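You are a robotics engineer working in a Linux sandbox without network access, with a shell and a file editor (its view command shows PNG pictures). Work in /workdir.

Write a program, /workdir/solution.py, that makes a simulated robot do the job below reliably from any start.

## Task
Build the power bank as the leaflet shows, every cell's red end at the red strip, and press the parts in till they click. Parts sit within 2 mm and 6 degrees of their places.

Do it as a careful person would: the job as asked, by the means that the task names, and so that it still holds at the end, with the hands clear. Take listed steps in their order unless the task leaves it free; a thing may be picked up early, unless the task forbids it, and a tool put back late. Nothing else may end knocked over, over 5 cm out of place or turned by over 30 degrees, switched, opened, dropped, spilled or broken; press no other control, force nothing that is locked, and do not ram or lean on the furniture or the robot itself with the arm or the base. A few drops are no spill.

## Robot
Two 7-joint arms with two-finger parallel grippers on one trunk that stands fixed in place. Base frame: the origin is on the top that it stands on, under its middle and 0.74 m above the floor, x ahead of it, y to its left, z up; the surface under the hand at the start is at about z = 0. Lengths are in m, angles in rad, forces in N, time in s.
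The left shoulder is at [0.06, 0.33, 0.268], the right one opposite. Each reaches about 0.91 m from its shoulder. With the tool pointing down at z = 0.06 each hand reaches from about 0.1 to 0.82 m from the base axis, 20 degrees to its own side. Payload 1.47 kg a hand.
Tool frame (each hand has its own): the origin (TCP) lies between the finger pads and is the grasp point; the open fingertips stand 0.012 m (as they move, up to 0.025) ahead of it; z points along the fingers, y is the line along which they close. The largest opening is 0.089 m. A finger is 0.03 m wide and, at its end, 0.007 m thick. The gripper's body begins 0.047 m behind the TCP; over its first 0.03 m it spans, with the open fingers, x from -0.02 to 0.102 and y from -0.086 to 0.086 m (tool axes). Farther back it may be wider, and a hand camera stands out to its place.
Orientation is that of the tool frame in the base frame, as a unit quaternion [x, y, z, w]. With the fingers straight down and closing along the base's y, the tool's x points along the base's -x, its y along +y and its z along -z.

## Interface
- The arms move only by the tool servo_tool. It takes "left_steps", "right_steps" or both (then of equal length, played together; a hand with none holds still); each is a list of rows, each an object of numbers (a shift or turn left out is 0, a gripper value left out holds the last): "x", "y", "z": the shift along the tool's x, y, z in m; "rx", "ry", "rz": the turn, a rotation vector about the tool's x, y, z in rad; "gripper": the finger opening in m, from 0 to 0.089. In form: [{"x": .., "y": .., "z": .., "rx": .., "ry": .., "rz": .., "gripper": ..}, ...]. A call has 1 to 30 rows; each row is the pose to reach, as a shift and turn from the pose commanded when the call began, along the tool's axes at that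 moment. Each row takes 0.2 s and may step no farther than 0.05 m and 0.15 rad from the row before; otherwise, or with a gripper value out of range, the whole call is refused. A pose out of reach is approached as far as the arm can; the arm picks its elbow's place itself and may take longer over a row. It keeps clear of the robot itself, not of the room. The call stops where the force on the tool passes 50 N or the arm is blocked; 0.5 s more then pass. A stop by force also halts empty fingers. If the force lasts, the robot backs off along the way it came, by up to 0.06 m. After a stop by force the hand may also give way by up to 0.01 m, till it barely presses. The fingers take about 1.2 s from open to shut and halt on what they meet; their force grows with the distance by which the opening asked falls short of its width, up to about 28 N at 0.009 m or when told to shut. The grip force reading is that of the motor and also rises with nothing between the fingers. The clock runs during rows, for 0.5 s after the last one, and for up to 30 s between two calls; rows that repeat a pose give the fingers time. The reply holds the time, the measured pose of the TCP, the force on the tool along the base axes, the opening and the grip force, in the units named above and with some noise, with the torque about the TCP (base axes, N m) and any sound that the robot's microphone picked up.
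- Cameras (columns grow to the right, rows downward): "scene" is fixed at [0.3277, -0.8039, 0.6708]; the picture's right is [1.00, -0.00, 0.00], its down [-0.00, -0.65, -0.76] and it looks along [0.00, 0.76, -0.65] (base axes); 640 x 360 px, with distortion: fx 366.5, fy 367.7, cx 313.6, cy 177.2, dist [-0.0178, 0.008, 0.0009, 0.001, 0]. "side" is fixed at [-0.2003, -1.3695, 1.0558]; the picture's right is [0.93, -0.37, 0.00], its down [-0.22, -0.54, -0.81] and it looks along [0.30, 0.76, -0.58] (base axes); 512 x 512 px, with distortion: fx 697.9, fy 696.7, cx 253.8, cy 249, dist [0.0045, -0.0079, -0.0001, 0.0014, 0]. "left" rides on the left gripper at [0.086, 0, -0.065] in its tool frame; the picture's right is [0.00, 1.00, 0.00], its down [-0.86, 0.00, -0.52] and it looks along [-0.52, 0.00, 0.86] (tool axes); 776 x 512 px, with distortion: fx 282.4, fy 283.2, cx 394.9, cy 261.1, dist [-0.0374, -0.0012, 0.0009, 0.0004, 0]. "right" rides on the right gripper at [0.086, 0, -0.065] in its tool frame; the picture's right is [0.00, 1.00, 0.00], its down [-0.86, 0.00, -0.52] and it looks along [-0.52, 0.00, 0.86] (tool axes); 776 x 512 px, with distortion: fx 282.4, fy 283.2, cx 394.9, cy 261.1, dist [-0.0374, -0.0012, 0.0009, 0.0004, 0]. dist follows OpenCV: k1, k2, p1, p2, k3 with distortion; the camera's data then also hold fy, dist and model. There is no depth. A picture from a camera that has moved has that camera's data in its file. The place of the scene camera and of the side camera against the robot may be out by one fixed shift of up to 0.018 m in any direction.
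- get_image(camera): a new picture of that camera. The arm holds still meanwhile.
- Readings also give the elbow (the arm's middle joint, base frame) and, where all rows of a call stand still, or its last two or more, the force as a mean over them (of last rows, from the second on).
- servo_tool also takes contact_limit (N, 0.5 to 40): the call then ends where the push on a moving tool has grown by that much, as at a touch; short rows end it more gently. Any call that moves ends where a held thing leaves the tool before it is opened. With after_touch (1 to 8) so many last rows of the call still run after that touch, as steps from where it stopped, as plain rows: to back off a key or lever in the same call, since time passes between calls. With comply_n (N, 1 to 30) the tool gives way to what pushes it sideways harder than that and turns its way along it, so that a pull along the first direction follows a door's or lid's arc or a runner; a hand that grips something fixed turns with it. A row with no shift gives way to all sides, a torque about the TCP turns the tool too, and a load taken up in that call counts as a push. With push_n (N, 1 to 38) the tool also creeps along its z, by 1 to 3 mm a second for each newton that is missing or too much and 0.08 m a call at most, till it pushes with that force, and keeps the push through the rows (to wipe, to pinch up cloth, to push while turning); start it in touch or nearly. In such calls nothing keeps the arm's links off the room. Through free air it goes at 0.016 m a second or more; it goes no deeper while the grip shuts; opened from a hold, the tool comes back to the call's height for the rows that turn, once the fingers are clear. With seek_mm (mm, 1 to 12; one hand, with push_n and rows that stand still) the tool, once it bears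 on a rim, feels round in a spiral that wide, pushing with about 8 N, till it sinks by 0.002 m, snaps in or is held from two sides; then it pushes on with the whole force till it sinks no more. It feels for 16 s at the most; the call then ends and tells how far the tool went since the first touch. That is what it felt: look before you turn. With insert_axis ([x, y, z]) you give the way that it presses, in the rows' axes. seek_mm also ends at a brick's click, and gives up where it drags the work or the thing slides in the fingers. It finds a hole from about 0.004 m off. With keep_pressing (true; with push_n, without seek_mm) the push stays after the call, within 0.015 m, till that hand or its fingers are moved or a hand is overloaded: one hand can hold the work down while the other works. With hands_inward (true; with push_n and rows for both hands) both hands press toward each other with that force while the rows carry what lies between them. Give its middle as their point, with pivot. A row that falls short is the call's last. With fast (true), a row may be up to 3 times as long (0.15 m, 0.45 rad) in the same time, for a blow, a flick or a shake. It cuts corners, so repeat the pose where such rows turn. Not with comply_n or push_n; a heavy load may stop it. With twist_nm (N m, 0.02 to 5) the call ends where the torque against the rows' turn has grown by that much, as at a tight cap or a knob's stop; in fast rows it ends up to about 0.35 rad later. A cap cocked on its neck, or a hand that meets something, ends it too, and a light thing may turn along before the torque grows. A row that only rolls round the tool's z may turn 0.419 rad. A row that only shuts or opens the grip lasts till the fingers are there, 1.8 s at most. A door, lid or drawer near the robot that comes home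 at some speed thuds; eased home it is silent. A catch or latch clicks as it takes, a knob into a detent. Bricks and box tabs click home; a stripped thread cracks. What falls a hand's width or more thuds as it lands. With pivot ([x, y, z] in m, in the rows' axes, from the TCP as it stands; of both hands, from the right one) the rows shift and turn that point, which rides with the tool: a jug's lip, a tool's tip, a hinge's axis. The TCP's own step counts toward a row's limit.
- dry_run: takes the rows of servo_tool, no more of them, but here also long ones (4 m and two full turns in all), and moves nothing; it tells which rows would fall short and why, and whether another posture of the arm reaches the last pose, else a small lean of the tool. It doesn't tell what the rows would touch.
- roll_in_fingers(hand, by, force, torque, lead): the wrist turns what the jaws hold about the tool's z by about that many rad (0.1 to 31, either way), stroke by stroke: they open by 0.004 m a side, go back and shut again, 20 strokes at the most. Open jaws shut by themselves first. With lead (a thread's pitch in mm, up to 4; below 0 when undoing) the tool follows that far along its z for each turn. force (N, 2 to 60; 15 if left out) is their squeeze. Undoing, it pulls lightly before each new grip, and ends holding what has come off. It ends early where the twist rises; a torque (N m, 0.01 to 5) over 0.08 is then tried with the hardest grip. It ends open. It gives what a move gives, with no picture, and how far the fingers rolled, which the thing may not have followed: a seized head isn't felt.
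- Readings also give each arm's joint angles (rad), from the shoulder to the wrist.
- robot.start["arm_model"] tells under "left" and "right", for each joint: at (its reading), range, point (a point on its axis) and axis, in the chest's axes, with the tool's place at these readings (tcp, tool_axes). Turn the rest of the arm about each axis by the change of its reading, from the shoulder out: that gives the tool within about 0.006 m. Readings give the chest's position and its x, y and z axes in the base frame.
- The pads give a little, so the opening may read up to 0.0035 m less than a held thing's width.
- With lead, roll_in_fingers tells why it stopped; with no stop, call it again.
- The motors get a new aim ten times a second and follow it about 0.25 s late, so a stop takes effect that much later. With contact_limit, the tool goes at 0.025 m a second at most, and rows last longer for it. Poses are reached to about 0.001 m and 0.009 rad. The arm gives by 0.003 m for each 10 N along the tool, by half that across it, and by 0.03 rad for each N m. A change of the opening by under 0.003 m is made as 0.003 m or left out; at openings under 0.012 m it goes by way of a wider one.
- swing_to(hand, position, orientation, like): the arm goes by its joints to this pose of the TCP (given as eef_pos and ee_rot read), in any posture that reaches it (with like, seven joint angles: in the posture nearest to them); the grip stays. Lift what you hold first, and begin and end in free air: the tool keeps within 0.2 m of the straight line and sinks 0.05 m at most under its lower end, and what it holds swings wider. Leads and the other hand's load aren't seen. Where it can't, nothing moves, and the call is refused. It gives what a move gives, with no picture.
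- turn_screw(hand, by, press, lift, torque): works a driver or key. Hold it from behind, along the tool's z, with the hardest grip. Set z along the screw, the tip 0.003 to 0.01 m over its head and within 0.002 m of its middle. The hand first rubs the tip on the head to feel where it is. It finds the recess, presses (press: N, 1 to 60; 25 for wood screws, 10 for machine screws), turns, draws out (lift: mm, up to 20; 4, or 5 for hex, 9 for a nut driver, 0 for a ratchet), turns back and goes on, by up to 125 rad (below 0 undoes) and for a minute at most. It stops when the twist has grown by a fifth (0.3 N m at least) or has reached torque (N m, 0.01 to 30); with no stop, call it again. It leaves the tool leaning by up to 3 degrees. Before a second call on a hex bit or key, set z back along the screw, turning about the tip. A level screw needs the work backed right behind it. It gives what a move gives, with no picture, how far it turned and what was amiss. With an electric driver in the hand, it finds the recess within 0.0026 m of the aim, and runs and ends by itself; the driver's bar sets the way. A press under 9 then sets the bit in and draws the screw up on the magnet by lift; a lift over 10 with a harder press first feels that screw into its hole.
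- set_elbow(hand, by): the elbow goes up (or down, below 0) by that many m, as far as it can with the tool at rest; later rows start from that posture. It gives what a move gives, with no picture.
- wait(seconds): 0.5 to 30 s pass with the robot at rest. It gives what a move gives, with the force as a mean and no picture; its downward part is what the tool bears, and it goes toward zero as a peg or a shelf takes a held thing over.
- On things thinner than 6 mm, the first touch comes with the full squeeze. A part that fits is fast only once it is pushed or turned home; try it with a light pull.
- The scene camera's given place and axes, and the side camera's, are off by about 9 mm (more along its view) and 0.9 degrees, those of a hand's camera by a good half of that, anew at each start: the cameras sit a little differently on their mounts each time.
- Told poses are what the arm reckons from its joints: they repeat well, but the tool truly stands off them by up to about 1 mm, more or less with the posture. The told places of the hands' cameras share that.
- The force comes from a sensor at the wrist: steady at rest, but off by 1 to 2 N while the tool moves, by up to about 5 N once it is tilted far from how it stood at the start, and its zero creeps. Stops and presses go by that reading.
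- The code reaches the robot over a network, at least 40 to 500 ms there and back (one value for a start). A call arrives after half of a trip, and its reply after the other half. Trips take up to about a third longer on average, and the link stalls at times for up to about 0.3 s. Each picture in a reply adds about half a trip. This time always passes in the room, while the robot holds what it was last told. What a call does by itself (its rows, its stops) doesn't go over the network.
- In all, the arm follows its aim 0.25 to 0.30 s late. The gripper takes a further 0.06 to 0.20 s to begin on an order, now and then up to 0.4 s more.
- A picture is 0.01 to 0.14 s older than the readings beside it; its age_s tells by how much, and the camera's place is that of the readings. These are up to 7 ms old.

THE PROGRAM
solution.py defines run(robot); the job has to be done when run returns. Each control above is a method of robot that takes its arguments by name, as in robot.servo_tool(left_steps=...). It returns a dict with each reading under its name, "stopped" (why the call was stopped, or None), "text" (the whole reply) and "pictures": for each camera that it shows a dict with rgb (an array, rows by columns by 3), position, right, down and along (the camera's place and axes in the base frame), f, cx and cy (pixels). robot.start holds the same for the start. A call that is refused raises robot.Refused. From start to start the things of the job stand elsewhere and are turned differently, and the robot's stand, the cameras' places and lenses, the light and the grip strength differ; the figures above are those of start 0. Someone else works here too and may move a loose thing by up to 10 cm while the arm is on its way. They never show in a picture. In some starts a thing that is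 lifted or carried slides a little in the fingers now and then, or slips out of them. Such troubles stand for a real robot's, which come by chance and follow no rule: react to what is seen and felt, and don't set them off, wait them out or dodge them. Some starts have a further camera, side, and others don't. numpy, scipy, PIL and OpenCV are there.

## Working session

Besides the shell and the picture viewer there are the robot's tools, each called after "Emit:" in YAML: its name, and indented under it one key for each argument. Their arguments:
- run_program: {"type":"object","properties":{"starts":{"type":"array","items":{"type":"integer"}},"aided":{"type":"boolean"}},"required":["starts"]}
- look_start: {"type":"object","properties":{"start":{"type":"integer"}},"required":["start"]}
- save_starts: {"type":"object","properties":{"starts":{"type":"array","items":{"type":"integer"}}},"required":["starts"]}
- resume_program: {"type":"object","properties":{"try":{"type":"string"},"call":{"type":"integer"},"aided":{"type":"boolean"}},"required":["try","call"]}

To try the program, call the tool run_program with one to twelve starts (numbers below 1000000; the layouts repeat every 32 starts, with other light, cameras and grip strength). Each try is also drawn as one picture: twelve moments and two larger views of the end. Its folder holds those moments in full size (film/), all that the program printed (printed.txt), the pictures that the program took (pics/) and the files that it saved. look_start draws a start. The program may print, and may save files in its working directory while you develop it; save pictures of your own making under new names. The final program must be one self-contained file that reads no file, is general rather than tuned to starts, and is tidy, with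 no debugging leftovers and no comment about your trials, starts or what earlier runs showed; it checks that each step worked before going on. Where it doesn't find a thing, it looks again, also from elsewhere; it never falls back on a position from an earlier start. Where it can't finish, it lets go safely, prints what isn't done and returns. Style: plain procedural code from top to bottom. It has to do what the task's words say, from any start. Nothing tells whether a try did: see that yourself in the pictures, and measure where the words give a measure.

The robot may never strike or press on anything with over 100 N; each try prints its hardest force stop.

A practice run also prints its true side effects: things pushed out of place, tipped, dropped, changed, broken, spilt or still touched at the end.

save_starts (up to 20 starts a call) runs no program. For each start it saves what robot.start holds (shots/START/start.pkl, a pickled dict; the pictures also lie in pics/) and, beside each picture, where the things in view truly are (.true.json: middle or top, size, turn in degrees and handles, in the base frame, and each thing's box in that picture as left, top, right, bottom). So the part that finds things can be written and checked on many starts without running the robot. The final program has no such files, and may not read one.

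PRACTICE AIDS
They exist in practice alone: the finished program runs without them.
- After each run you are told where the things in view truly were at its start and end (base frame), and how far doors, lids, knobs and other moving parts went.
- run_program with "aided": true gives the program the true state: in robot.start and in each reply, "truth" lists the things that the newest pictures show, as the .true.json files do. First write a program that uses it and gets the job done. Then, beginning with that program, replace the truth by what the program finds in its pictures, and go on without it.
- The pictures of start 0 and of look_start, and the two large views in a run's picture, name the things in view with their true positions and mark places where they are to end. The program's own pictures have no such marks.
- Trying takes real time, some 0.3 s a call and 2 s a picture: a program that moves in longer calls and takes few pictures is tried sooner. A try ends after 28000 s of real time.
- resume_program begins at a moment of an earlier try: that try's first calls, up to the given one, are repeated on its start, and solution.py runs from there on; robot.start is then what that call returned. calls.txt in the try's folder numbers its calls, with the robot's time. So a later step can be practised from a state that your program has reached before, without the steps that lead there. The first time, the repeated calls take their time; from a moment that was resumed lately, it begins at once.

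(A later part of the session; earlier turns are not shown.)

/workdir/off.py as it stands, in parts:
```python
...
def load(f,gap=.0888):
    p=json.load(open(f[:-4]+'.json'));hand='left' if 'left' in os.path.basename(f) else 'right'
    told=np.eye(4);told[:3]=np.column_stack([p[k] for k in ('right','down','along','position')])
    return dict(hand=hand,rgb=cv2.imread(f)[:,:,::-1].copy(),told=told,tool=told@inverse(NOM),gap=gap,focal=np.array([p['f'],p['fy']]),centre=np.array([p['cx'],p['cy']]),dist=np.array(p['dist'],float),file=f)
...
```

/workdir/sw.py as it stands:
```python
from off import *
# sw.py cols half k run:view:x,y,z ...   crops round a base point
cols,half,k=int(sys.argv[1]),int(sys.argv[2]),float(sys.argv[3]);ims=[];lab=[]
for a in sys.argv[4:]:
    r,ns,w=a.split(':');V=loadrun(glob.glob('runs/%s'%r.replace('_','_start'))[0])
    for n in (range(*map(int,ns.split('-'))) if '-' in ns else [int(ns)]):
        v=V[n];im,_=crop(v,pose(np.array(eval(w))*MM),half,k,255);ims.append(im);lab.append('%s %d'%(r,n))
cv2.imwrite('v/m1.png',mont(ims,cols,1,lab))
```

View /workdir/v/m1.png

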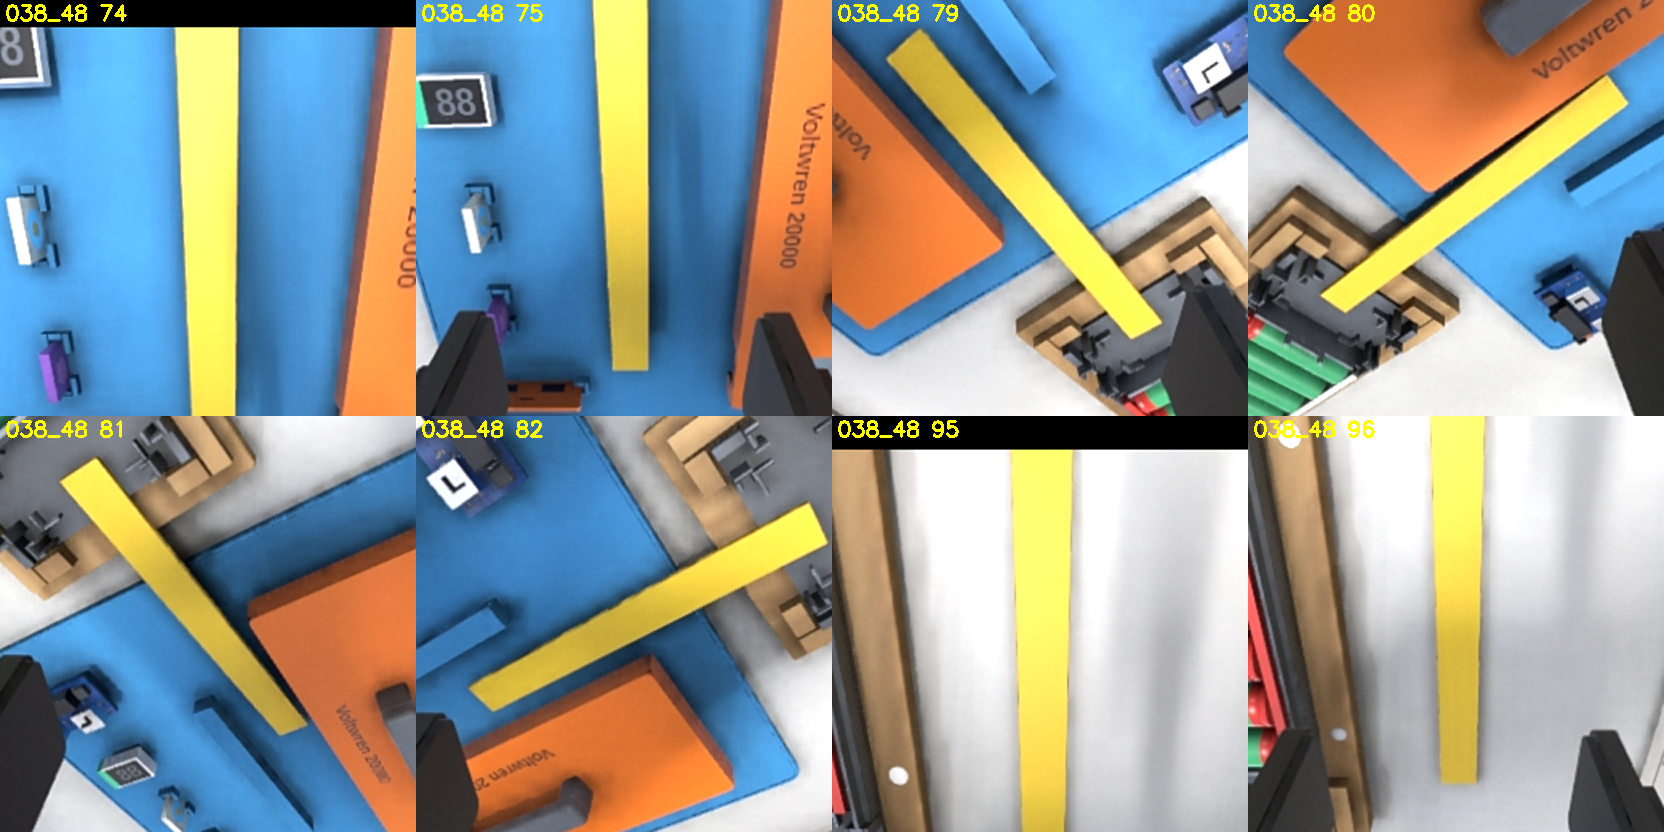

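```bash
cd /workdir && awk '/ (mv|swing) 4(2[6-9]|3[0-7]) /' runs/038_start52/log.txt | cut -c1-60,130-260; grep -c "out of reach" runs/03[2-8]*/notes.txt | grep -v ":0"; grep -h "set down None" -B3 runs/03[2-7]*/notes.txt | cut -c1-200 | head -20; python3 - <<'E'
import pickle
s=pickle.load(open('shots/7/start.pkl','rb'))
for j in s['arm_model']['right']['joints'] if 'joints' in s['arm_model']['right'] else []: print(j)
print(s['arm_model']['right'].keys() if hasattr(s['arm_model']['right'],'keys') else '')
E
```

```text
 mv 427 r t696 at [ 319.9 -255.1  109. ] miss [ 0.1  0.3 -0. -1.3 -1.6
 mv 429 r t700 at [ 364.9 -587.5  300.5] miss [-1.   0.2  0. -1.3 -2.1
 swing 430 r t704 [-0.97, -0.65, 0.24, 2.58, 0.26, 0.71, -0.
 swing 431 r t709 [-2.51, 0.45, 2.21, 2.07, 2.47, -0.94, -2.
 mv 434 r t718 at [  83.8 -135.6  109.5] miss [-0.2 -0.4 -0..1 -0.9 -0.2
 mv 437 r t719 at [  84.1 -135.5  109.7] miss [ 0.1 -0.2 -0..1 -0.9 -0.2
runs/034_start24/notes.txt:3
runs/037_start47/notes.txt:1
runs/038_start51/notes.txt:1
runs/038_start52/notes.txt:1
runs/038_start53/notes.txt:1
!! 170 left left hand out of reach, approached as far as the arm can: row 7 (row 7: joint 3, 5 at its end (1 is at the shoulder); short by 0.003 m and 0.035 rad) None
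  wall [ 0.5 -1.5  7.9  0. ] [2.5 1.4 0.2] [ 9. -0.  0.] 
  tipping 0.05
  set down None
  set down None
dict_keys(['at', 'range', 'point', 'axis', 'slides', 'tcp', 'tool_axes'])
```

```bash
cd /workdir && for s in 53 56; do echo "=== $s"; awk '/RESULT red strip/{print;exit} {print}' runs/038_start$s/notes.txt | cut -c1-190 | head -48; done
```

```text
=== 53
case right [19, 19, 18, 17, 16, 17, 18] [ 319.9 -220.1  -90. ]
case left [20, 18, 14, 15, 18, 19] [ 321.2 -219.4  -90. ]
TEST A
plan red strip call 76 t115 right cost 21.5 w4 p0  [444.   80.6  21. ] r562 tw-2.4 lean 0.00 0.00
  case 15 [-0.2  0.   0.4 -0.1] view 22
plan red strip call 82 t162 right cost 21.2 w4 p0  [444.   80.6  21. ] r562 tw-2.4 lean 0.00 0.00
  close 0.035 [443.   79.9  20.4] 90 s1.00 true [ 0.1 -0.   1.1] 0 tilt 0;
plan red strip call 89 t169 right cost 20.8 w4 p0  [443.   79.9  20.4] r561 tw-2.4 lean 0.00 0.00
  short [-0.  -0.5  0.2] False
DROPPED red strip u 0.2 [402.1  80.  102.6]
  look round LOST [402.2  82.9  83.8]
  located red strip s0.93 [384.8  85.8   6.1] yaw -90 tilt 90 ('true', array([384.,  85.,   6.]), -90.0, 90) view 25
plan red strip call 118 t221 left cost 14.6 w17 p0 FETCH z-0.0 [376.3  85.8   6.1] r356 tw2.0 lean 0.01 -0.00
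plan red strip call 121 t229 left cost 14.6 w17 p0 FETCH z-0.0 [376.3  85.8   6.1] r356 tw2.0 lean 0.01 -0.00
  short [-0.4 -0.4  3.4] True
  MISSED op 0.0
  look round LOST [376.3  85.8   6.1]
  located red strip s0.93 [384.9  85.9   6.5] yaw -90 tilt 90 ('true', array([384.,  85.,   6.]), -90.0, 90) view 30
plan red strip call 143 t267 left cost 22.6 w17 p0 FETCH z-0.0 [376.4  85.9   6.5] r356 tw2.0 lean 0.00 -0.00
plan red strip call 146 t275 left cost 22.6 w17 p0 FETCH z-0.0 [376.4  85.9   6.5] r356 tw2.0 lean 0.00 -0.00
  short [ 0.3 -0.1  3.4] True
  MISSED op 0.0
  look round LOST [376.4  85.9   6.5]
  located red strip s0.93 [384.7  86.6   6.3] yaw -90 tilt 90 ('true', array([384.,  85.,   6.]), -90.0, 90) view 35
plan red strip call 168 t312 left cost 30.6 w17 p0 FETCH z-0.0 [376.2  86.6   6.3] r356 tw2.0 lean -0.01 -0.00
plan red strip call 171 t320 left cost 30.6 w17 p0 FETCH z-0.0 [376.2  86.6   6.3] r356 tw2.0 lean -0.01 -0.00
  short [-0.1 -0.3  3.8] True
  MISSED op 28.8
  look round LOST [376.2  86.6   6.3]
  located red strip s0.93 [384.9  85.9   6.4] yaw -90 tilt 90 ('true', array([384.,  85.,   6.]), -90.0, 90) view 40
plan red strip call 191 t354 left cost 28.0 w17 p0 FETCH z-0.0 [376.4  85.8   6.4] r359 tw2.0 lean 0.01 0.00
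plan red strip call 194 t362 left cost 28.0 w17 p0 FETCH z-0.0 [376.4  85.8   6.4] r359 tw2.0 lean 0.01 0.00
  short [-0.5 -0.2 14.4] True
  MISSED op 28.8
  look round LOST [376.4  85.8   6.4]
  located red strip s0.93 [384.8  86.6   6.3] yaw -90 tilt 90 ('true', array([384.,  85.,   6.]), -90.0, 90) view 45
plan red strip call 214 t395 left cost 38.6 w17 p0 FETCH z-0.0 [376.3  86.6   6.3] r356 tw2.0 lean -0.00 0.00
plan red strip call 217 t404 left cost 38.6 w17 p0 FETCH z-0.0 [376.3  86.6   6.3] r356 tw2.0 lean -0.00 0.00
  short [-0.6 -0.6  3.5] True
  MISSED op 29.2
  look round LOST [376.3  86.6   6.3]
  located red strip s0.93 [385.   85.6   6.2] yaw -90 tilt 90 ('true', array([384.,  85.,   6.]), -90.0, 90) view 50
plan red strip call 237 t438 left cost 37.2 w17 p0 FETCH z-0.0 [376.5  85.5   6.2] r359 tw2.0 lean 0.01 0.00
plan red strip call 240 t446 left cost 37.1 w17 p0 FETCH z-0.0 [376.5  85.5   6.2] r359 tw2.0 lean 0.01 0.00
  short [ 0.  -0.6 15.3] True
  MISSED op 28.8
  look round LOST [376.5  85.5   6.2]
  located red strip s0.94 [384.9  86.5   6. ] yaw -90 tilt 90 ('true', array([384.,  85.,   6.]), -90.0, 90) view 55
=== 56
case right [20, 18, 18, 16, 20, 19, 18] [319.5 279.9 -89.8]
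case left [18, 17, 13, 15, 18, 18, 18] [321.6 280.1 -90.2]
TEST A
plan red strip call 75 t114 left cost 20.9 w4 p0  [496.  598.1  21. ] r512 tw0.9 lean 0.00 0.00
  case 13 [-0.1  0.3  0.2  0. ] view 22
plan red strip call 78 t146 left cost 20.8 w4 p0  [496.  598.1  21. ] r512 tw0.9 lean 0.00 0.00
  close 0.035 [495.  594.1  20.5] 83 s1.00 true [-1.3  1.9  1. ] -0 tilt 0;
plan red strip call 85 t154 left cost 20.3 w4 p0  [495.  594.1  20.5] r509 tw0.9 lean 0.00 0.00
  short [-0.  -0.2  0.1] False
DROPPED red strip u 0.1 [471.3 593.7  92. ]
  look round LOST [471.4 593.7  73.3]
  located red strip s0.71 [472.3 593.9  13.2] yaw -97 tilt 168 ('true', array([470., 592.,  13.]), -97.0, 0) view 25
plan red strip call 110 t193 left cost 19.7 w4 p0 FETCH z-1.0 [470.6 594.1  21.6] r434 tw1.0 lean -0.11 -0.18
plan red strip call 113 t205 left cost 19.2 w4 p0 FETCH z-1.0 [470.6 594.1  21.6] r434 tw1.0 lean -0.11 -0.18
  short [ 0.4 -0.7  8.7] True
  MISSED op 16.3
  look round LOST [470.6 594.1  21.6]
  located red strip s0.71 [473.9 596.1  13.9] yaw -97 tilt 155 ('true', array([470., 592.,  13.]), -97.0, 0) view 30
plan red strip call 133 t236 left cost 28.7 w4 p0  [470.4 596.6  21.7] r491 tw0.9 lean -0.29 -0.32
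plan red strip call 136 t248 left cost 28.2 w4 p0  [470.4 596.6  21.7] r491 tw0.9 lean -0.29 -0.32
  short [-0.5 -1.  12.5] True
  MISSED op 16.3
  look round LOST [470.4 596.6  21.7]
  located red strip s0.70 [472.4 593.   12.9] yaw -97 tilt 12 ('true', array([470., 592.,  13.]), -97.0, 0) view 35
plan red strip call 156 t280 left cost 25.2 w4 p0 FETCH z-1.0 [470.7 593.2  21.2] r434 tw1.0 lean -0.10 -0.18
plan red strip call 159 t292 left cost 24.7 w4 p0 FETCH z-1.0 [470.7 593.2  21.2] r434 tw1.0 lean -0.10 -0.18
  short [-0.1 -0.3  9.5] True
  MISSED op 16.3
  look round LOST [470.7 593.2  21.2]
  located red strip s0.72 [472.2 594.6  13.2] yaw -97 tilt 167 ('true', array([470., 592.,  13.]), -97.0, 0) view 40
plan red strip call 179 t323 left cost 30.7 w4 p0 FETCH z-1.0 [470.3 594.9  21.5] r532 tw0.8 lean -0.16 -0.15
plan red strip call 182 t335 left cost 30.2 w4 p0 FETCH z-1.0 [470.3 594.9  21.5] r532 tw0.8 lean -0.16 -0.15
  short [-1.1  0.2  7.6] True
  MISSED op 16.3
  look round LOST [470.3 594.9  21.5]
  located red strip s0.71 [472.  593.4  13.4] yaw 83 tilt 167 ('true', array([470., 592.,  13.]), -97.0, 0) view 45
plan red strip call 202 t367 left cost 30.1 w4 p0 FETCH z-1.0 [470.2 593.6  21.7] r551 tw0.7 lean -0.16 -0.15
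plan red strip call 205 t379 left cost 29.6 w4 p0 FETCH z-1.0 [470.2 593.6  21.7] r551 tw0.7 lean -0.16 -0.15
  short [ 0.3 -0.5  0.3] False
!! 210 left  stopped in row 1 (left hand): the held thing left the tool; the commanded pose is now the measured one
  MISSED op 0.0
  look round LOST [470.2 593.6  21.7]
  located red strip s0.79 [481.  591.8   6.9] yaw -97 tilt 96 ('true', array([479., 591.,   8.]), -97.0, 73) view 50
plan red strip call 226 t414 left cost 23.2 w17 p0 FETCH z0.0 [489.4 590.8   7.8] r538 tw0.8 lean -0.07 -0.07
plan red strip call 229 t426 left cost 22.8 w17 p0 FETCH z0.0 [489.4 590.8   7.8] r538 tw0.8 lean -0.07 -0.07
  short [0.6 0.5 9.4] True
  MISSED op 28.9
  look round LOST [489.4 590.8   7.8]
```

```bash
cd /workdir && export OMP_NUM_THREADS=1; awk '/ mv (12[3-9]|14[8-9]|15[0-4]) /' runs/038_start53/log.txt | cut -c1-170;  python3 sw.py 4 130 1.6 038_53:25-29:385,86,6 038_56:25-29:470,592,13
```

```text
 mv 123 l t232 at [383.5 181.3 115.6] miss [-0.4 -0.4 -0.1  0.6 -2.   2.9] F [-0.3  0.  -0.7] op 28.8    q 0.7 -0.2 -0.2 2.6 -0.1 0.7 2.1
 mv 124 l t233 at [384.  182.5  75.1] miss [-0.1  0.6 -0.6  3.2  2.8 -4.8] F [-0.4  0.3 -0.3] op 28.8    q 0.7 -0.1 -0.2 2.6 -0.1 0.6 2.0
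 mv 125 l t236 at [384.7 182.5  34.1] miss [ 0.4  0.3  6.4  4.6  1.4 -4.8] F [-0.7  0.2  0.6] op 28.8 {'contact_limit': 4} STOP  q 0.7 0.0 -0.2 2.7 0.0 0.4 2.0
 mv 126 l t237 at [384.8 182.5  34.1] miss [ 0.1  0.  -0.2  0.  -0.   0. ] F [-0.6  0.3  0.4] op 28.8    q 0.7 0.0 -0.2 2.7 0.0 0.4 2.0
 mv 127 l t238 at [384.7 182.5  34. ] miss [-0.   0.  -0.2 -0.  -0.   8.5] F [ 0.1  0.3 -0.4] op 0.0    q 0.7 0.0 -0.2 2.7 0.0 0.4 2.0
 mv 128 l t240 at [384.4 182.4  34.3] miss [-0.3 -0.1  0.1 -0.  -0.   6.8] F [ 0.2  0.3 -0.5] op 28.8    q 0.7 0.0 -0.2 2.7 0.0 0.4 2.0
 mv 129 l t242 at [384.5 182.1  69.4] miss [-0.1 -0.   0.2 -2.8 -2.9  5.4] F [ 0.   0.5 -0.1] op 28.8    q 0.6 -0.1 -0.2 2.6 -0.0 0.6 2.0
 mv 148 l t277 at [384.1 182.  114.8] miss [ 0.  -0.4 -0.5  0.1  0.5 -0.2] F [ 0.   0.1 -0.2] op 28.4    q 0.8 -0.2 -0.4 2.6 -0.1 0.7 2.1
 mv 149 l t278 at [384.5 182.9  75.6] miss [0.3 0.5 0.1 0.9 2.1 0.5] F [-0.2  0.2 -0.4] op 28.4    q 0.8 -0.1 -0.4 2.6 -0.1 0.6 2.1
 mv 150 l t281 at [384.3 182.1  33.9] miss [ 0.1 -0.3  6.4 -0.5  0.6 -0.9] F [-0.9  0.5  0.3] op 28.4 {'contact_limit': 4} STOP  q 0.8 0.0 -0.4 2.7 0.0 0.4 2.0
 mv 151 l t282 at [384.5 182.1  33.9] miss [ 0.2  0.  -0.2 -0.   0.   0. ] F [-0.6  0.4 -0.2] op 28.4    q 0.8 0.0 -0.4 2.7 0.0 0.4 2.0
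 mv 152 l t283 at [384.4 182.2  33.8] miss [ 0.1  0.1 -0.2 -0.   0.   0. ] F [-0.1  0.3 -0.3] op 0.0    q 0.8 0.0 -0.4 2.7 0.0 0.4 2.0
 mv 153 l t285 at [384.4 182.2  33.9] miss [ 0.   0.1 -0.1 -0.   0.   0. ] F [-0.1  0.   0.1] op 28.8    q 0.8 0.0 -0.4 2.7 0.0 0.4 2.0
 mv 154 l t287 at [384.5 182.   69.6] miss [ 0.1 -0.1  0.6 -1.4 -1.4 -0. ] F [ 0.   0.5 -0.5] op 28.8    q 0.8 -0.1 -0.4 2.6 -0.1 0.6 2.0
```

View /workdir/v/m1.png

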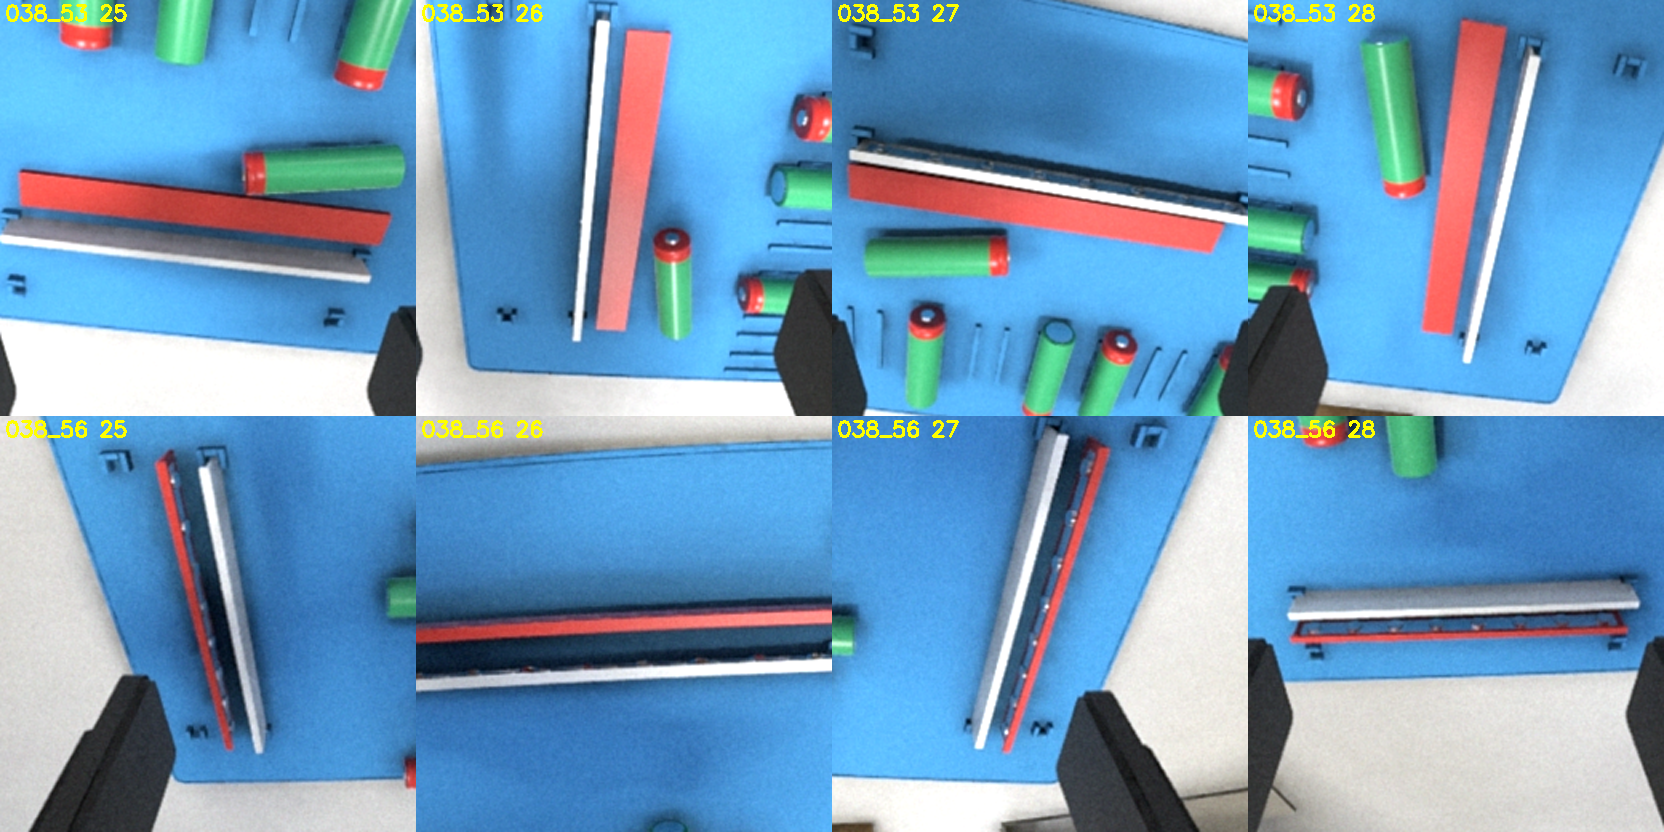

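```bash
cd /workdir && f(){ awk -v n="$2" '$0 ~ "DROPPED "n {p=1} p{print} p&&$0 ~ "RESULT "n{exit}' runs/038_start$1/notes.txt | grep -v "^  case\|look round LOST" | awk '/^plan/{l=$0;next} {if(l){print l;l=""} print}' | cut -c1-165 | head -$3; }; for s in 51 54 55; do echo "=== $s"; f $s "white strip" 30; done
```

```text
=== 51
DROPPED white strip u 1.1 [285.   -1.8 102.3]
  located white strip s0.96 [298.5  -1.7  29.4] yaw -90 tilt 89 ('true', array([298.,  -2.,  27.]), -90.0, 90) view 35
plan white strip call 176 t297 left cost 21.0 w17 p0 FETCH z0.0 [307.   -1.7  29.3] r462 tw-0.5 lean -0.01 0.00
  short [-0.  -0.1  1.2] True
  MISSED op 0.0
  located white strip s0.96 [298.2  -2.2  29. ] yaw -90 tilt 90 ('true', array([298.,  -2.,  27.]), -90.0, 90) view 40
plan white strip call 200 t342 left cost 26.3 w17 p0 FETCH z0.0 [306.7  -2.2  29.1] r444 tw-0.6 lean -0.00 -0.01
  short [ 0.2 -0.1  1.7] True
  MISSED op 0.0
  located white strip s0.97 [298.2  -2.8  28.8] yaw -90 tilt 90 ('true', array([297.,  -2.,  27.]), -90.0, 90) view 45
plan white strip call 224 t380 left cost 27.5 w17 p0 FETCH z0.0 [306.7  -2.9  28.8] r359 tw2.4 lean -0.01 -0.00
  short [ 0.1 -0.3  2.7] True
  MISSED op 0.0
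  located white strip s0.96 [298.1  -2.3  28.9] yaw -90 tilt 90 ('true', array([297.,  -2.,  27.]), -90.0, 90) view 50
plan white strip call 249 t424 left cost 28.3 w17 p0 FETCH z0.0 [306.6  -2.3  28.9] r409 tw2.5 lean -0.01 -0.01
  short [ 0.6 -0.8  2. ] True
  MISSED op 0.0
  located white strip s0.95 [298.1  -2.3  28.8] yaw -90 tilt 90 ('true', array([297.,  -2.,  27.]), -90.0, 90) view 55
plan white strip call 274 t475 left cost 29.3 w17 p0 FETCH z0.0 [306.6  -2.3  28.8] r462 tw-0.5 lean -0.01 -0.01
  short [-0.   0.5  1. ] True
  MISSED op 0.0
  located white strip s0.96 [297.9  -2.3  28.8] yaw -90 tilt 90 ('true', array([297.,  -2.,  27.]), -90.0, 90) view 60
plan white strip call 298 t514 left cost 32.5 w17 p0 FETCH z0.0 [306.4  -2.2  28.8] r375 tw2.5 lean -0.00 -0.02
  short [0. 0. 3.] True
  MISSED op 0.0
  located white strip s0.95 [298.1  -2.3  29. ] yaw -90 tilt 90 ('true', array([297.,  -2.,  27.]), -90.0, 90) view 65
plan white strip call 323 t563 left cost 34.0 w17 p0 FETCH z0.0 [306.6  -2.2  29. ] r444 tw-0.6 lean -0.00 -0.02
  short [-0.4  0.8  1.5] True
  MISSED op 0.0
  located white strip s0.96 [297.9  -2.4  28.9] yaw -90 tilt 89 ('true', array([297.,  -2.,  27.]), -90.0, 90) view 70
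=== 54
DROPPED white strip u 1.4 [ 284.1 -201.3   90.2]
  located white strip s0.72 [ 284.3 -201.5   38.4] yaw -90 tilt 2 ('true', array([ 285., -202.,   24.]), -90.0, 0) view 38
  close 0 [ 287.6 -189.5   46.7] 90 s0.37 true [-12.5   2.7 -14.2] -0 tilt 0;
plan white strip call 206 t363 right cost 0.2 w4 p0  [ 283.9 -201.6   46.9] r258 tw1.0 lean -0.02 -0.04
  short [-0.4  0.5  0.1] False
  MISSED op 0.0
  located white strip s0.73 [ 284.2 -201.4   38.5] yaw 90 tilt 4 ('true', array([ 285., -202.,   24.]), -90.0, 0) view 44
  close 0 [ 287.4 -189.4   46.5] 90 s0.39 true [-12.6   2.4 -14. ] -0 tilt 0;
plan white strip call 230 t411 right cost 8.2 w4 p0  [ 283.7 -201.4   47. ] r258 tw1.0 lean -0.03 -0.06
  short [-0.1  0.4 -0.2] False
  MISSED op 0.0
  located white strip s0.72 [ 284.  -201.1   38.5] yaw 90 tilt 7 ('true', array([ 285., -202.,   24.]), -90.0, 0) view 49
plan white strip call 254 t458 right cost 10.2 w4 p0 FETCH z-1.0 [ 283.  -201.1   46.9] r282 tw0.9 lean -0.07 -0.09
  short [0.1 0.4 0. ] False
  MISSED op 0.0
  located white strip s0.72 [ 284.2 -201.5   38.3] yaw 90 tilt 4 ('true', array([ 285., -202.,   24.]), -90.0, 0) view 54
  close 0 [ 287.6 -189.    47. ] 90 s0.35 true [-13.    2.7 -14.5] -0 tilt 0;
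plan white strip call 278 t506 right cost 10.8 w4 p0 FETCH z-1.0 [ 283.7 -201.5   46.7] r295 tw0.9 lean -0.04 -0.05
  short [0.1 0.1 0.4] False
  MISSED op 0.0
  located white strip s0.71 [ 284.1 -201.5   38.4] yaw 90 tilt 4 ('true', array([ 285., -202.,   24.]), -90.0, 0) view 59
  close 0 [ 287.7 -189.4   46.7] 90 s0.33 true [-12.6   2.7 -14.2] -0 tilt 0;
plan white strip call 305 t569 right cost 10.5 w4 p-1 FETCH z-1.0 [ 283.6 -201.5   46.8] r240 tw1.2 lean -0.03 -0.06
  short [-0.2  0.2 -0. ] False
  MISSED op 0.0
  located white strip s0.75 [ 284.7 -201.5   38.1] yaw 90 tilt 1 ('true', array([ 285., -202.,   24.]), -90.0, 0) view 64
  close 0 [ 287.2 -189.    46.4] 90 s0.34 true [-13.    2.2 -13.9] -0 tilt 0;
plan white strip call 334 t647 right cost 10.8 w4 p-1 FETCH z-1.0 [ 284.6 -201.6   46.6] r234 tw1.3 lean -0.00 -0.01
  short [ 0.2  0.2 -0.2] False
  MISSED op 0.0
=== 55
DROPPED white strip u 0.9 [ 350.1 -264.4   92. ]
  located white strip s0.61 [ 351.7 -263.5    8.2] yaw -91 tilt 179 ('true', array([ 352., -264.,    9.]), -91.0, 0) view 34
plan white strip call 200 t346 right cost 31.7 w4 p-1 FETCH z-1.0 [ 144.  -506.8   21. ] r204 tw1.9 lean 0.00 0.00
  close 0.035
  close 0.13
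  located white strip s0.66 [ 143.  -473.3   12.3] yaw -150 tilt 6 ('true', array([ 352., -264.,    9.]), -91.0, 0) view 48
plan white strip call 236 t473 right cost 0.6 w4 p-1  [ 143.5 -474.    20.7] r166 tw1.6 lean -0.00 0.10
  short [-0.4 -0.4  0.3] False
  MISSED op 0.0
  located white strip s0.64 [ 116.8 -487.6   12.3] yaw 30 tilt 0 ('true', array([ 352., -264.,    9.]), -91.0, 0) view 54
  close 0 [ 100.9 -498.9   20.8] 30 s0.19 true [335.2  76.5  -3.3] 59 tilt 0;
plan white strip call 264 t541 right cost 0.9 w4 p-1  [ 116.8 -487.6   20.8] r168 tw1.8 lean 0.00 0.00
  short [-0.1 -0.2 -0.5] False
  MISSED op 0.0
  located white strip s0.65 [ 133.8 -477.5   12. ] yaw 30 tilt 0 ('true', array([ 352., -264.,    9.]), -91.0, 0) view 59
  close 0 [ 140.9 -472.7   20.9] 30 s0.11 true [287.6  73.7  -3.4] 59 tilt 0;
plan white strip call 292 t610 right cost 0.8 w4 p-1  [ 133.8 -477.5   20.5] r165 tw1.6 lean -0.00 0.00
  short [ 0.  -0.3  0.1] False
  MISSED op 0.0
  located white strip s0.64 [ 115.2 -489.    12.5] yaw 30 tilt 2 ('true', array([ 352., -264.,    9.]), -91.0, 0) view 64
  close 0 [ 120.3 -487.1   19.1] 30 s0.19 true [312.5  76.5  -1.6] 59 tilt 0;
plan white strip call 320 t679 right cost 8.6 w4 p-1  [ 115.4 -489.2   21. ] r168 tw1.8 lean -0.01 0.03
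  short [-0.2  0.3 -0. ] False
  MISSED op 0.0
  located white strip s0.65 [ 156.6 -464.4   12. ] yaw 30 tilt 180 ('true', array([ 352., -264.,    9.]), -91.0, 0) view 69
  close 0 [ 154.8 -465.9   20.3] 30 s0.12 true [271.9  75.8  -2.8] 59 tilt 0;
plan white strip call 348 t747 right cost 0.6 w4 p-1  [ 156.7 -464.5   20.5] r166 tw1.5 lean -0.01 0.00
  short [ 0.4 -0.1 -0.3] False
  MISSED op 0.0
  located white strip s0.64 [ 144.9 -471.9   13. ] yaw 30 tilt 1 ('true', array([ 352., -264.,    9.]), -91.0, 0) view 74
```

```bash
cd /workdir && export OMP_NUM_THREADS=1; python3 sw.py 4 130 1.5 038_51:35-39:298,-2,27 038_54:38-42:285,-202,24 038_55:34-38:352,-264,9
```

```text
(no output)
```

View /workdir/v/m1.png

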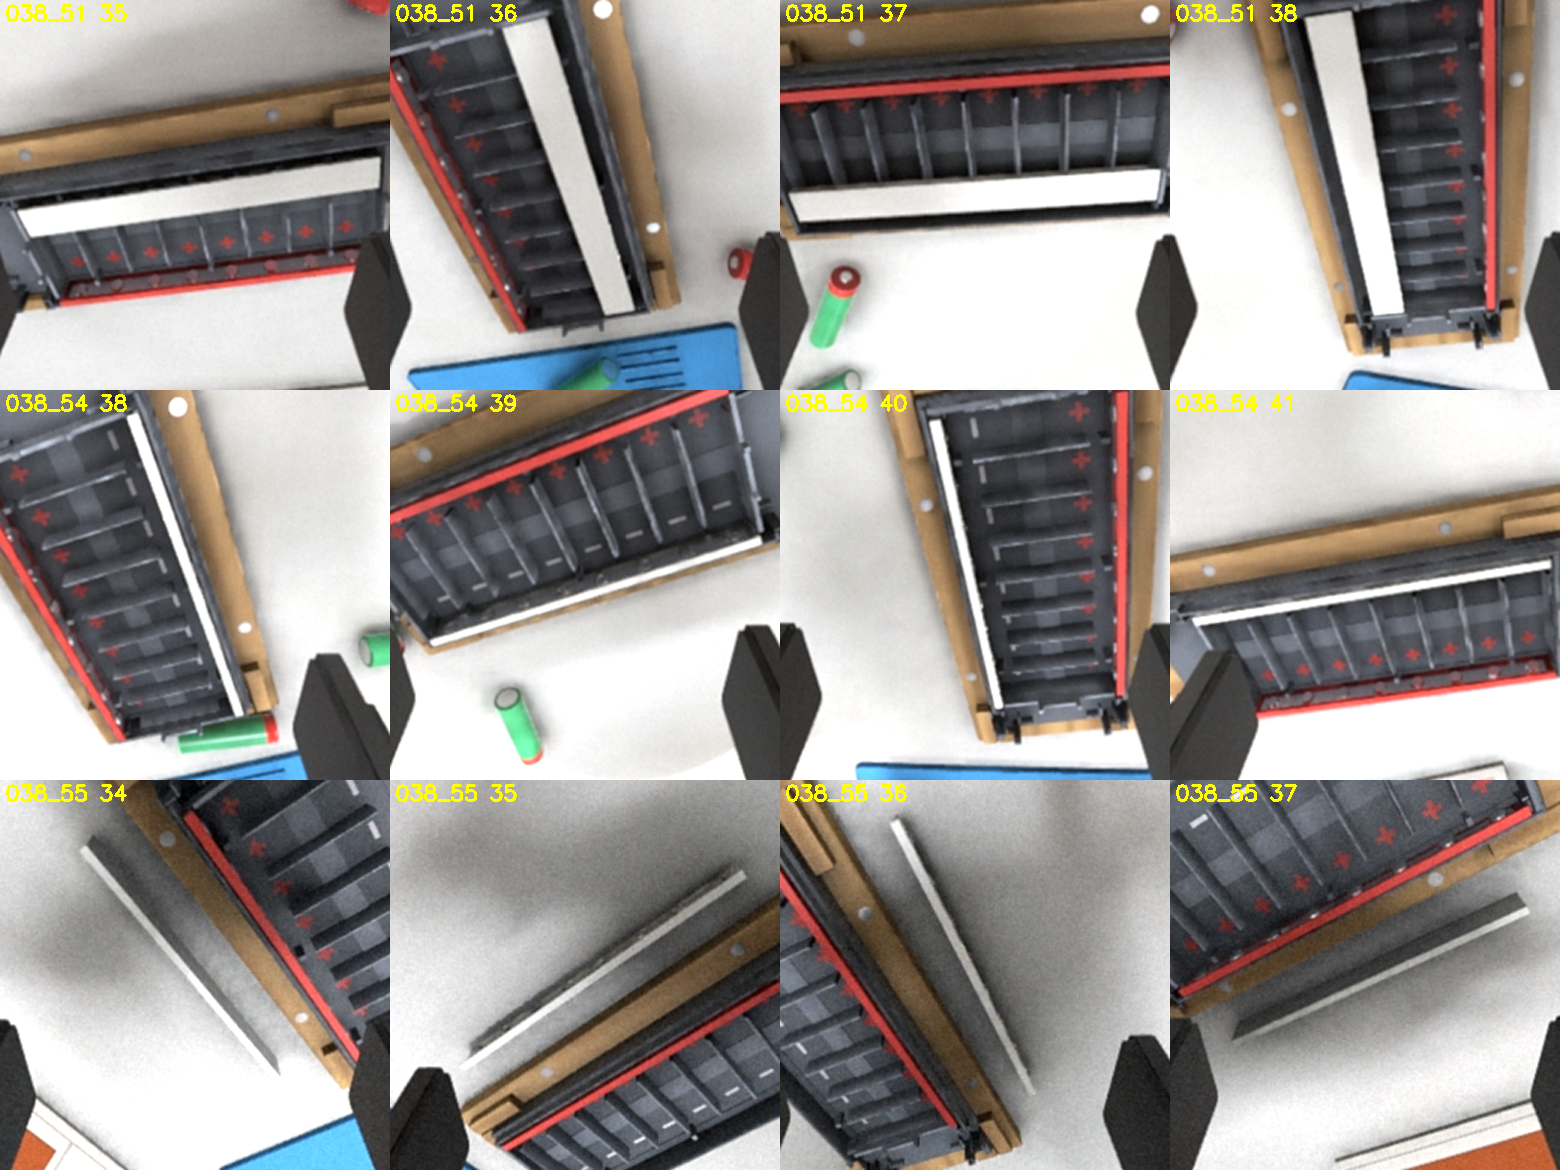

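```bash
cd /workdir && python3 - <<'E'
import glob,re,collections
C=collections.Counter();N=collections.Counter();rows=[]
for d in sorted(glob.glob('runs/0[23]*')):
    try: L=open(d+'/notes.txt').read().split('\n')
    except: continue
    name=None;seen=[];grip=False
    for i,l in enumerate(L):
        m=re.match(r'plan (red strip|white strip|\w+)',l)
        if m: name=m.group(1)
        if l.startswith('  short'): N[name]+=1
        if 'left the tool' in l and 'MISSED' not in L[i+1]:
            row=re.search(r'row (\d+)',l).group(1)
            loc=next((x for x in L[i:i+8] if 'located' in x),'')
            seen.append(name);C[name]+=1;rows.append((d[5:],name,L[i-1][:22].strip(),loc[10:110]))
print(C);print(N)
for r in rows:
    if r[1]!='cell': print(*r,sep=' | ')
E
```

```text
Counter({'cell': 10, 'red strip': 8, None: 4, 'white strip': 4, 'plate': 3, 'lens': 2, 'display': 1, 'key': 1, 'board': 1})
Counter({'cell': 159, 'red strip': 129, 'white strip': 105, 'lens': 61, 'board': 58, 'plate': 57, 'display': 40, 'bar': 38, 'key': 37, 'cover': 23})
024_start23 | display | plan display call 137 | 
024_start9 | plate | plan plate call 160 t3 | 
026_start11 | key | plan key call 422 t640 | 
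027_start17 | None | close 0.035 [403.9 | 
027_start20 | None | close 0.035 [ 280.3 | 
027_start21 | None | close 0.035 [ 244. | 
027_start22 | None | close 0.035 [ 177.8 | 
030_start19 | red strip | short [-0.4 -0.2 -0. | red strip s0.97 [419.4 -31.7   2.1] yaw -87 tilt 90 ('true', array([420., -31.,   2.]), -87.0, 90) v
030_start19 | red strip | short [ 0.  -0.7 -1. | red strip s0.97 [431.7 -29.9   2.1] yaw -91 tilt 90 ('true', array([432., -29.,   2.]), -91.0, 90) v
030_start19 | red strip | meeting [array([ 0.4 | red strip s0.86 [411.3 -38.7   0.5] yaw 90 tilt 90 ('true', array([412., -38.,   2.]), -89.0, 90) vi
030_start19 | red strip | meeting [array([ 0.5 | red strip s0.97 [457.2  -8.    1.8] yaw -118 tilt 90 ('true', array([458.,  -8.,   2.]), -118.0, 90)
031_start17 | red strip | look round LOST [ 35 | red strip s0.79 [ 356.4 -201.1   26.4] yaw 90 tilt 180 ('true', array([ 355., -202.,   24.]), -90.0,
031_start20 | white strip | short [ 0.2 -0.3  0. | white strip s0.60 [ 425.4 -223.9   24.1] yaw -91 tilt 5 ('true', array([ 423., -232.,    9.]), -91.0
032_start19 | white strip | short [ 0.1 -0.1 -0. | white strip s0.76 [398.  213.5  14.5] yaw -90 tilt 176 ('true', array([398., 214.,  13.]), -90.0, 0)
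032_start25 | white strip | short [-0.3 -0.4 -0. | white strip s0.92 [322.9 109.   14. ] yaw -89 tilt 177 ('true', array([324., 109.,  13.]), -89.0, 0)
033_start24 | red strip | look round LOST [492 | red strip s0.75 [495.7 594.1  13.6] yaw -97 tilt 154 ('true', array([493., 593.,  13.]), -97.0, 0) v
035_start17 | red strip | short [ 0.2  0.2 -0. | 
036_start20 | lens | short [-0.9 -0.4  0. | lens s0.91 [ 274.3 -547.8   10.6] yaw -89 tilt 66 ('true', array([ 274., -548.,   10.]), -88.0, 115)
036_start22 | lens | short [-0.1 -0.1  0. | lens s0.75 [ 167.6 -527.3   14.9] yaw -101 tilt 180 ('true', array([ 167., -527.,   14.]), -101.0, 0
036_start25 | plate | short [-0.1  0.2  0. | plate s0.98 [ 268.7 -650.8   10.9] yaw 81 tilt 90 ('true', array([ 269., -651.,   11.]), 83.0, 90) v
036_start31 | plate | short [ 0.6  0.5 -0. | plate s0.85 [ 332.7 -157.2   10.1] yaw -89 tilt 1 ('true', array([ 333., -157.,   10.]), -89.0, 0) v
037_start47 | red strip | look round LOST [461 | red strip s0.75 [459.5 329.3  12.4] yaw -90 tilt 164 None view 25
038_start52 | white strip | short [ 0.3 -0.8  0. | white strip s0.85 [ 299.  -185.2   37.3] yaw -90 tilt 175 ('true', array([ 299., -185.,   36.]), -90
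038_start54 | board | short [-0.   0.4  0. | board s0.62 [ 289.  -369.2    2.3] yaw -99 tilt 1 ('true', array([ 289., -370.,    6.]), -99.0, 0) v
```

```bash
cd /workdir && f(){ awk -v n="$2" '$0 ~ "DROPPED "n {p=1} p{print} p&&$0 ~ "RESULT "n{exit}' runs/038_start$1/notes.txt | grep -v "^  case\|look round LOST" | awk '/^plan/{l=$0;next} {if(l){print l;l=""} print}' | sed 's/array//;s/  */ /g' | cut -c1-135 | head -$3; }; for s in 36 50; do echo "=== $s"; f $s "lens" 24; done; echo == 49; f 49 key 30
```

```text
=== 36
DROPPED lens u -0.1 [ 245.5 -377.7 93.8]
 located lens s0.73 [ 327.4 -423.3 18.5] yaw -72 tilt 90 ('true', ([ 245., -378., 14.]), -70.0, 0) view 67
 located lens s0.74 [ 329. -424.4 18. ] yaw -69 tilt 90 ('true', ([ 245., -378., 14.]), -70.0, 0) view 71
plan lens call 380 t757 right cost 14.9 w20 p0 FETCH z0.0 [ 337.8 -421. 18. ] r273 tw-2.4 lean 0.00 -0.00
 short [-0.2 0. -0.1] True
 MISSED op 0.0
 located lens s0.74 [ 328.9 -424.3 18. ] yaw -65 tilt 90 ('true', ([ 245., -378., 14.]), -70.0, 0) view 76
plan lens call 405 t806 right cost 16.9 w20 p0 FETCH z0.0 [ 337.5 -420.3 18. ] r270 tw-2.3 lean -0.00 -0.00
 short [-0.1 0.4 -0.6] True
 MISSED op 0.0
 located lens s0.74 [ 328.7 -424.9 18. ] yaw -63 tilt 90 ('true', ([ 245., -378., 14.]), -70.0, 0) view 81
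plan lens call 429 t846 right cost 22.6 w19 p0 FETCH z0.0 [ 337.2 -420.6 18. ] r285 tw2.4 lean -0.00 0.00
 short [-0.6 0.1 0.6] False
 MISSED op 0.0
 located lens s0.74 [ 328. -425.4 18. ] yaw -63 tilt 90 ('true', ([ 245., -378., 14.]), -70.0, 0) view 86
plan lens call 454 t896 right cost 22.7 w19 p0 FETCH z0.0 [ 336.5 -421.2 18. ] r288 tw2.4 lean -0.00 0.00
 short [-0.1 -0.4 -0.1] False
 MISSED op 0.0
 located lens s0.74 [ 327.7 -425.5 18. ] yaw -63 tilt 90 ('true', ([ 245., -378., 14.]), -70.0, 0) view 91
plan lens call 479 t945 right cost 22.7 w19 p0 FETCH z0.0 [ 336.2 -421.2 18. ] r281 tw2.4 lean -0.00 0.00
 short [-0.1 -0. -0.4] False
 MISSED op 0.0
 located lens s0.75 [ 327.5 -425. 17.6] yaw -71 tilt 86 ('true', ([ 245., -378., 14.]), -70.0, 0) view 96
plan lens call 505 t1004 right cost 22.9 w20 p0 FETCH z0.0 [ 336.5 -421.9 18.3] r268 tw-2.4 lean 0.06 -0.05
=== 50
DROPPED lens u 0.8 [ 288.5 -241. 102.8]
 located lens s0.73 [ 245.9 -342.3 18. ] yaw -87 tilt 90 ('true', ([ 274., -269., 10.]), 69.0, 90) view 67
 located lens s0.75 [ 245.8 -343.7 18. ] yaw -86 tilt 90 ('true', ([ 274., -269., 10.]), 69.0, 90) view 71
plan lens call 408 t664 right cost 19.5 w20 p1 FETCH z0.0 [ 255.3 -343. 18. ] r171 tw-3.0 lean 0.00 -0.00
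 no reach
plan lens call 416 t688 right cost 19.5 w20 p-1 FETCH z0.0 [ 255.3 -343. 18. ] r171 tw-3.0 lean 0.00 -0.00
 no reach
plan lens call 429 t711 right cost 20.1 w20 p-1 FETCH z0.0 [ 255.3 -343. 18. ] r171 tw0.2 lean 0.00 -0.00
 short [ 0.3 0.1 -0.7] True
 MISSED op 0.0
 located lens s0.75 [ 245.4 -344. 17.7] yaw -87 tilt 87 ('true', ([ 274., -269., 10.]), 69.0, 90) view 78
plan lens call 460 t781 right cost 20.2 w20 p1 FETCH z0.0 [ 254.9 -343.6 18.1] r165 tw0.1 lean 0.01 -0.05
 short [0.1 0.5 0.2] True
 MISSED op 0.0
 located lens s0.76 [ 245.8 -344.3 18. ] yaw -88 tilt 90 ('true', ([ 274., -269., 10.]), 69.0, 90) view 83
plan lens call 490 t848 right cost 24.7 w19 p1 FETCH z0.0 [ 255.3 -343.9 18.1] r186 tw1.7 lean 0.00 -0.00
 short [-0.1 -0.5 0.4] False
 MISSED op 0.0
 located lens s0.76 [ 246.1 -343.5 18. ] yaw -87 tilt 90 ('true', ([ 274., -269., 10.]), 69.0, 90) view 88
plan lens call 520 t914 right cost 24.8 w19 p1 FETCH z0.0 [ 255.5 -342.9 18. ] r186 tw1.7 lean -0.00 -0.00
 short [ 0.5 -0.4 0.6] False
 MISSED op 0.0
 located lens s0.76 [ 246.1 -344.7 18. ] yaw -87 tilt 90 ('true', ([ 274., -269., 10.]), 69.0, 90) view 93
plan lens call 550 t980 right cost 24.9 w19 p1 FETCH z0.0 [ 255.5 -344.2 18. ] r187 tw1.7 lean 0.00 -0.00
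== 49
DROPPED key u 1.3 [ 358.1 -306.2 93.9]
 located key s0.86 [ 417.8 -232.2 2.2] yaw -57 tilt 86 ('true', ([ 416., -231., 2.]), 123.0, 90) view 65
 located key s0.91 [ 417.9 -232.3 2. ] yaw -56 tilt 90 ('true', ([ 416., -231., 2.]), 123.0, 90) view 69
plan key call 378 t727 right cost 14.2 w20 p0 FETCH z-0.0 [ 410. -237.6 2. ] r386 tw0.3 lean -0.00 0.00
 short [-0.3 0.3 -0.9] True
 measured 20.00 for 0.02
 meeting [([ 0.5, 0.7, 0.1, -2.3, 0.6, -0.5]), array([ 0.5, -0.7, 0.1, -2.4, -0.6, -0.5])]
 short [-0.8 0.2 0.5] False
 handover True op 0.0041 0.02 F [-0.9 0.5 -0.3] [ 1.8 -0.8 0.4] call 396
 set down [160. -63.3 37.6]
 look round placed [160.5 -63.5 18.7]
plan key call 417 t815 right cost 20.6 w4 p0 [160.5 -63.5 19. ] r285 tw0.4 lean 0.00 0.00
 close 0.035 [161.7 -63.5 18.6] -90 s0.25 true [ 0.5 -1.7 0.9] 0 tilt 0;
 close 0.13 [162.2 -63.5 22.4] 90 s0.21 true [-0.5 2.2 -2.9] 0 tilt 0;
 located key s0.79 [160.1 -63.4 9.3] yaw -92 tilt 180 ('true', ([160., -64., 10.]), 90.0, 0) view 77
 close 0 [160.1 -63.3 18.6] -90 s0.38 true [ 0.7 -0.1 0.9] 0 tilt 0;
plan key call 443 t868 left cost 9.2 w20 p0 FETCH z-1.0 [160.1 -63.4 18.8] r406 tw1.3 lean 0.00 0.00
 short [ 0.1 0.4 -0.1] False
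 measured 20.00 for 0.02
plan key call 450 t879 right cost 0.9 w4 p0 [160.1 -63. 18.8] r285 tw0.3 lean 0.00 -0.00
 located key s0.81 [160.1 -62.2 9.1] yaw -93 tilt 180 ('true', ([160., -63., 10.]), 90.0, 0) view 83
 close 0 [160.2 -62.4 18.2] -90 s0.42 true [ 0.6 -0.2 1.3] 0 tilt 0;
plan key call 477 t945 left cost 9.2 w20 p0 FETCH z-1.0 [160.1 -62.3 18.6] r405 tw1.3 lean -0.00 0.00
 short [ 0.8 -0.1 -0.4] False
 measured 20.00 for 0.02
plan key call 484 t956 right cost 0.9 w4 p0 [160.1 -62.6 18.6] r286 tw0.3 lean 0.00 -0.00
 located key s0.82 [160.2 -61.7 9.2] yaw -92 tilt 180 ('true', ([160., -63., 10.]), 89.0, 0) view 89
 close 0 [160.3 -62. 18.3] -90 s0.40 true [ 1. -0.3 1.2] -1 tilt 0;
plan key call 511 t1020 left cost 9.2 w20 p0 FETCH z-1.0 [160.2 -61.7 18.7] r404 tw1.3 lean 0.00 0.00
 short [-0.1 -0.4 -0.9] False
```

```bash
cd /workdir && export OMP_NUM_THREADS=1; python3 sw.py 6 45 3 038_36:67-71:245,-378,14 038_36:71-73:329,-424,18 038_50:67-71:274,-269,10 038_50:71-73:246,-344,18 038_49:75-81:160,-63,10
```

```text
(no output)
```

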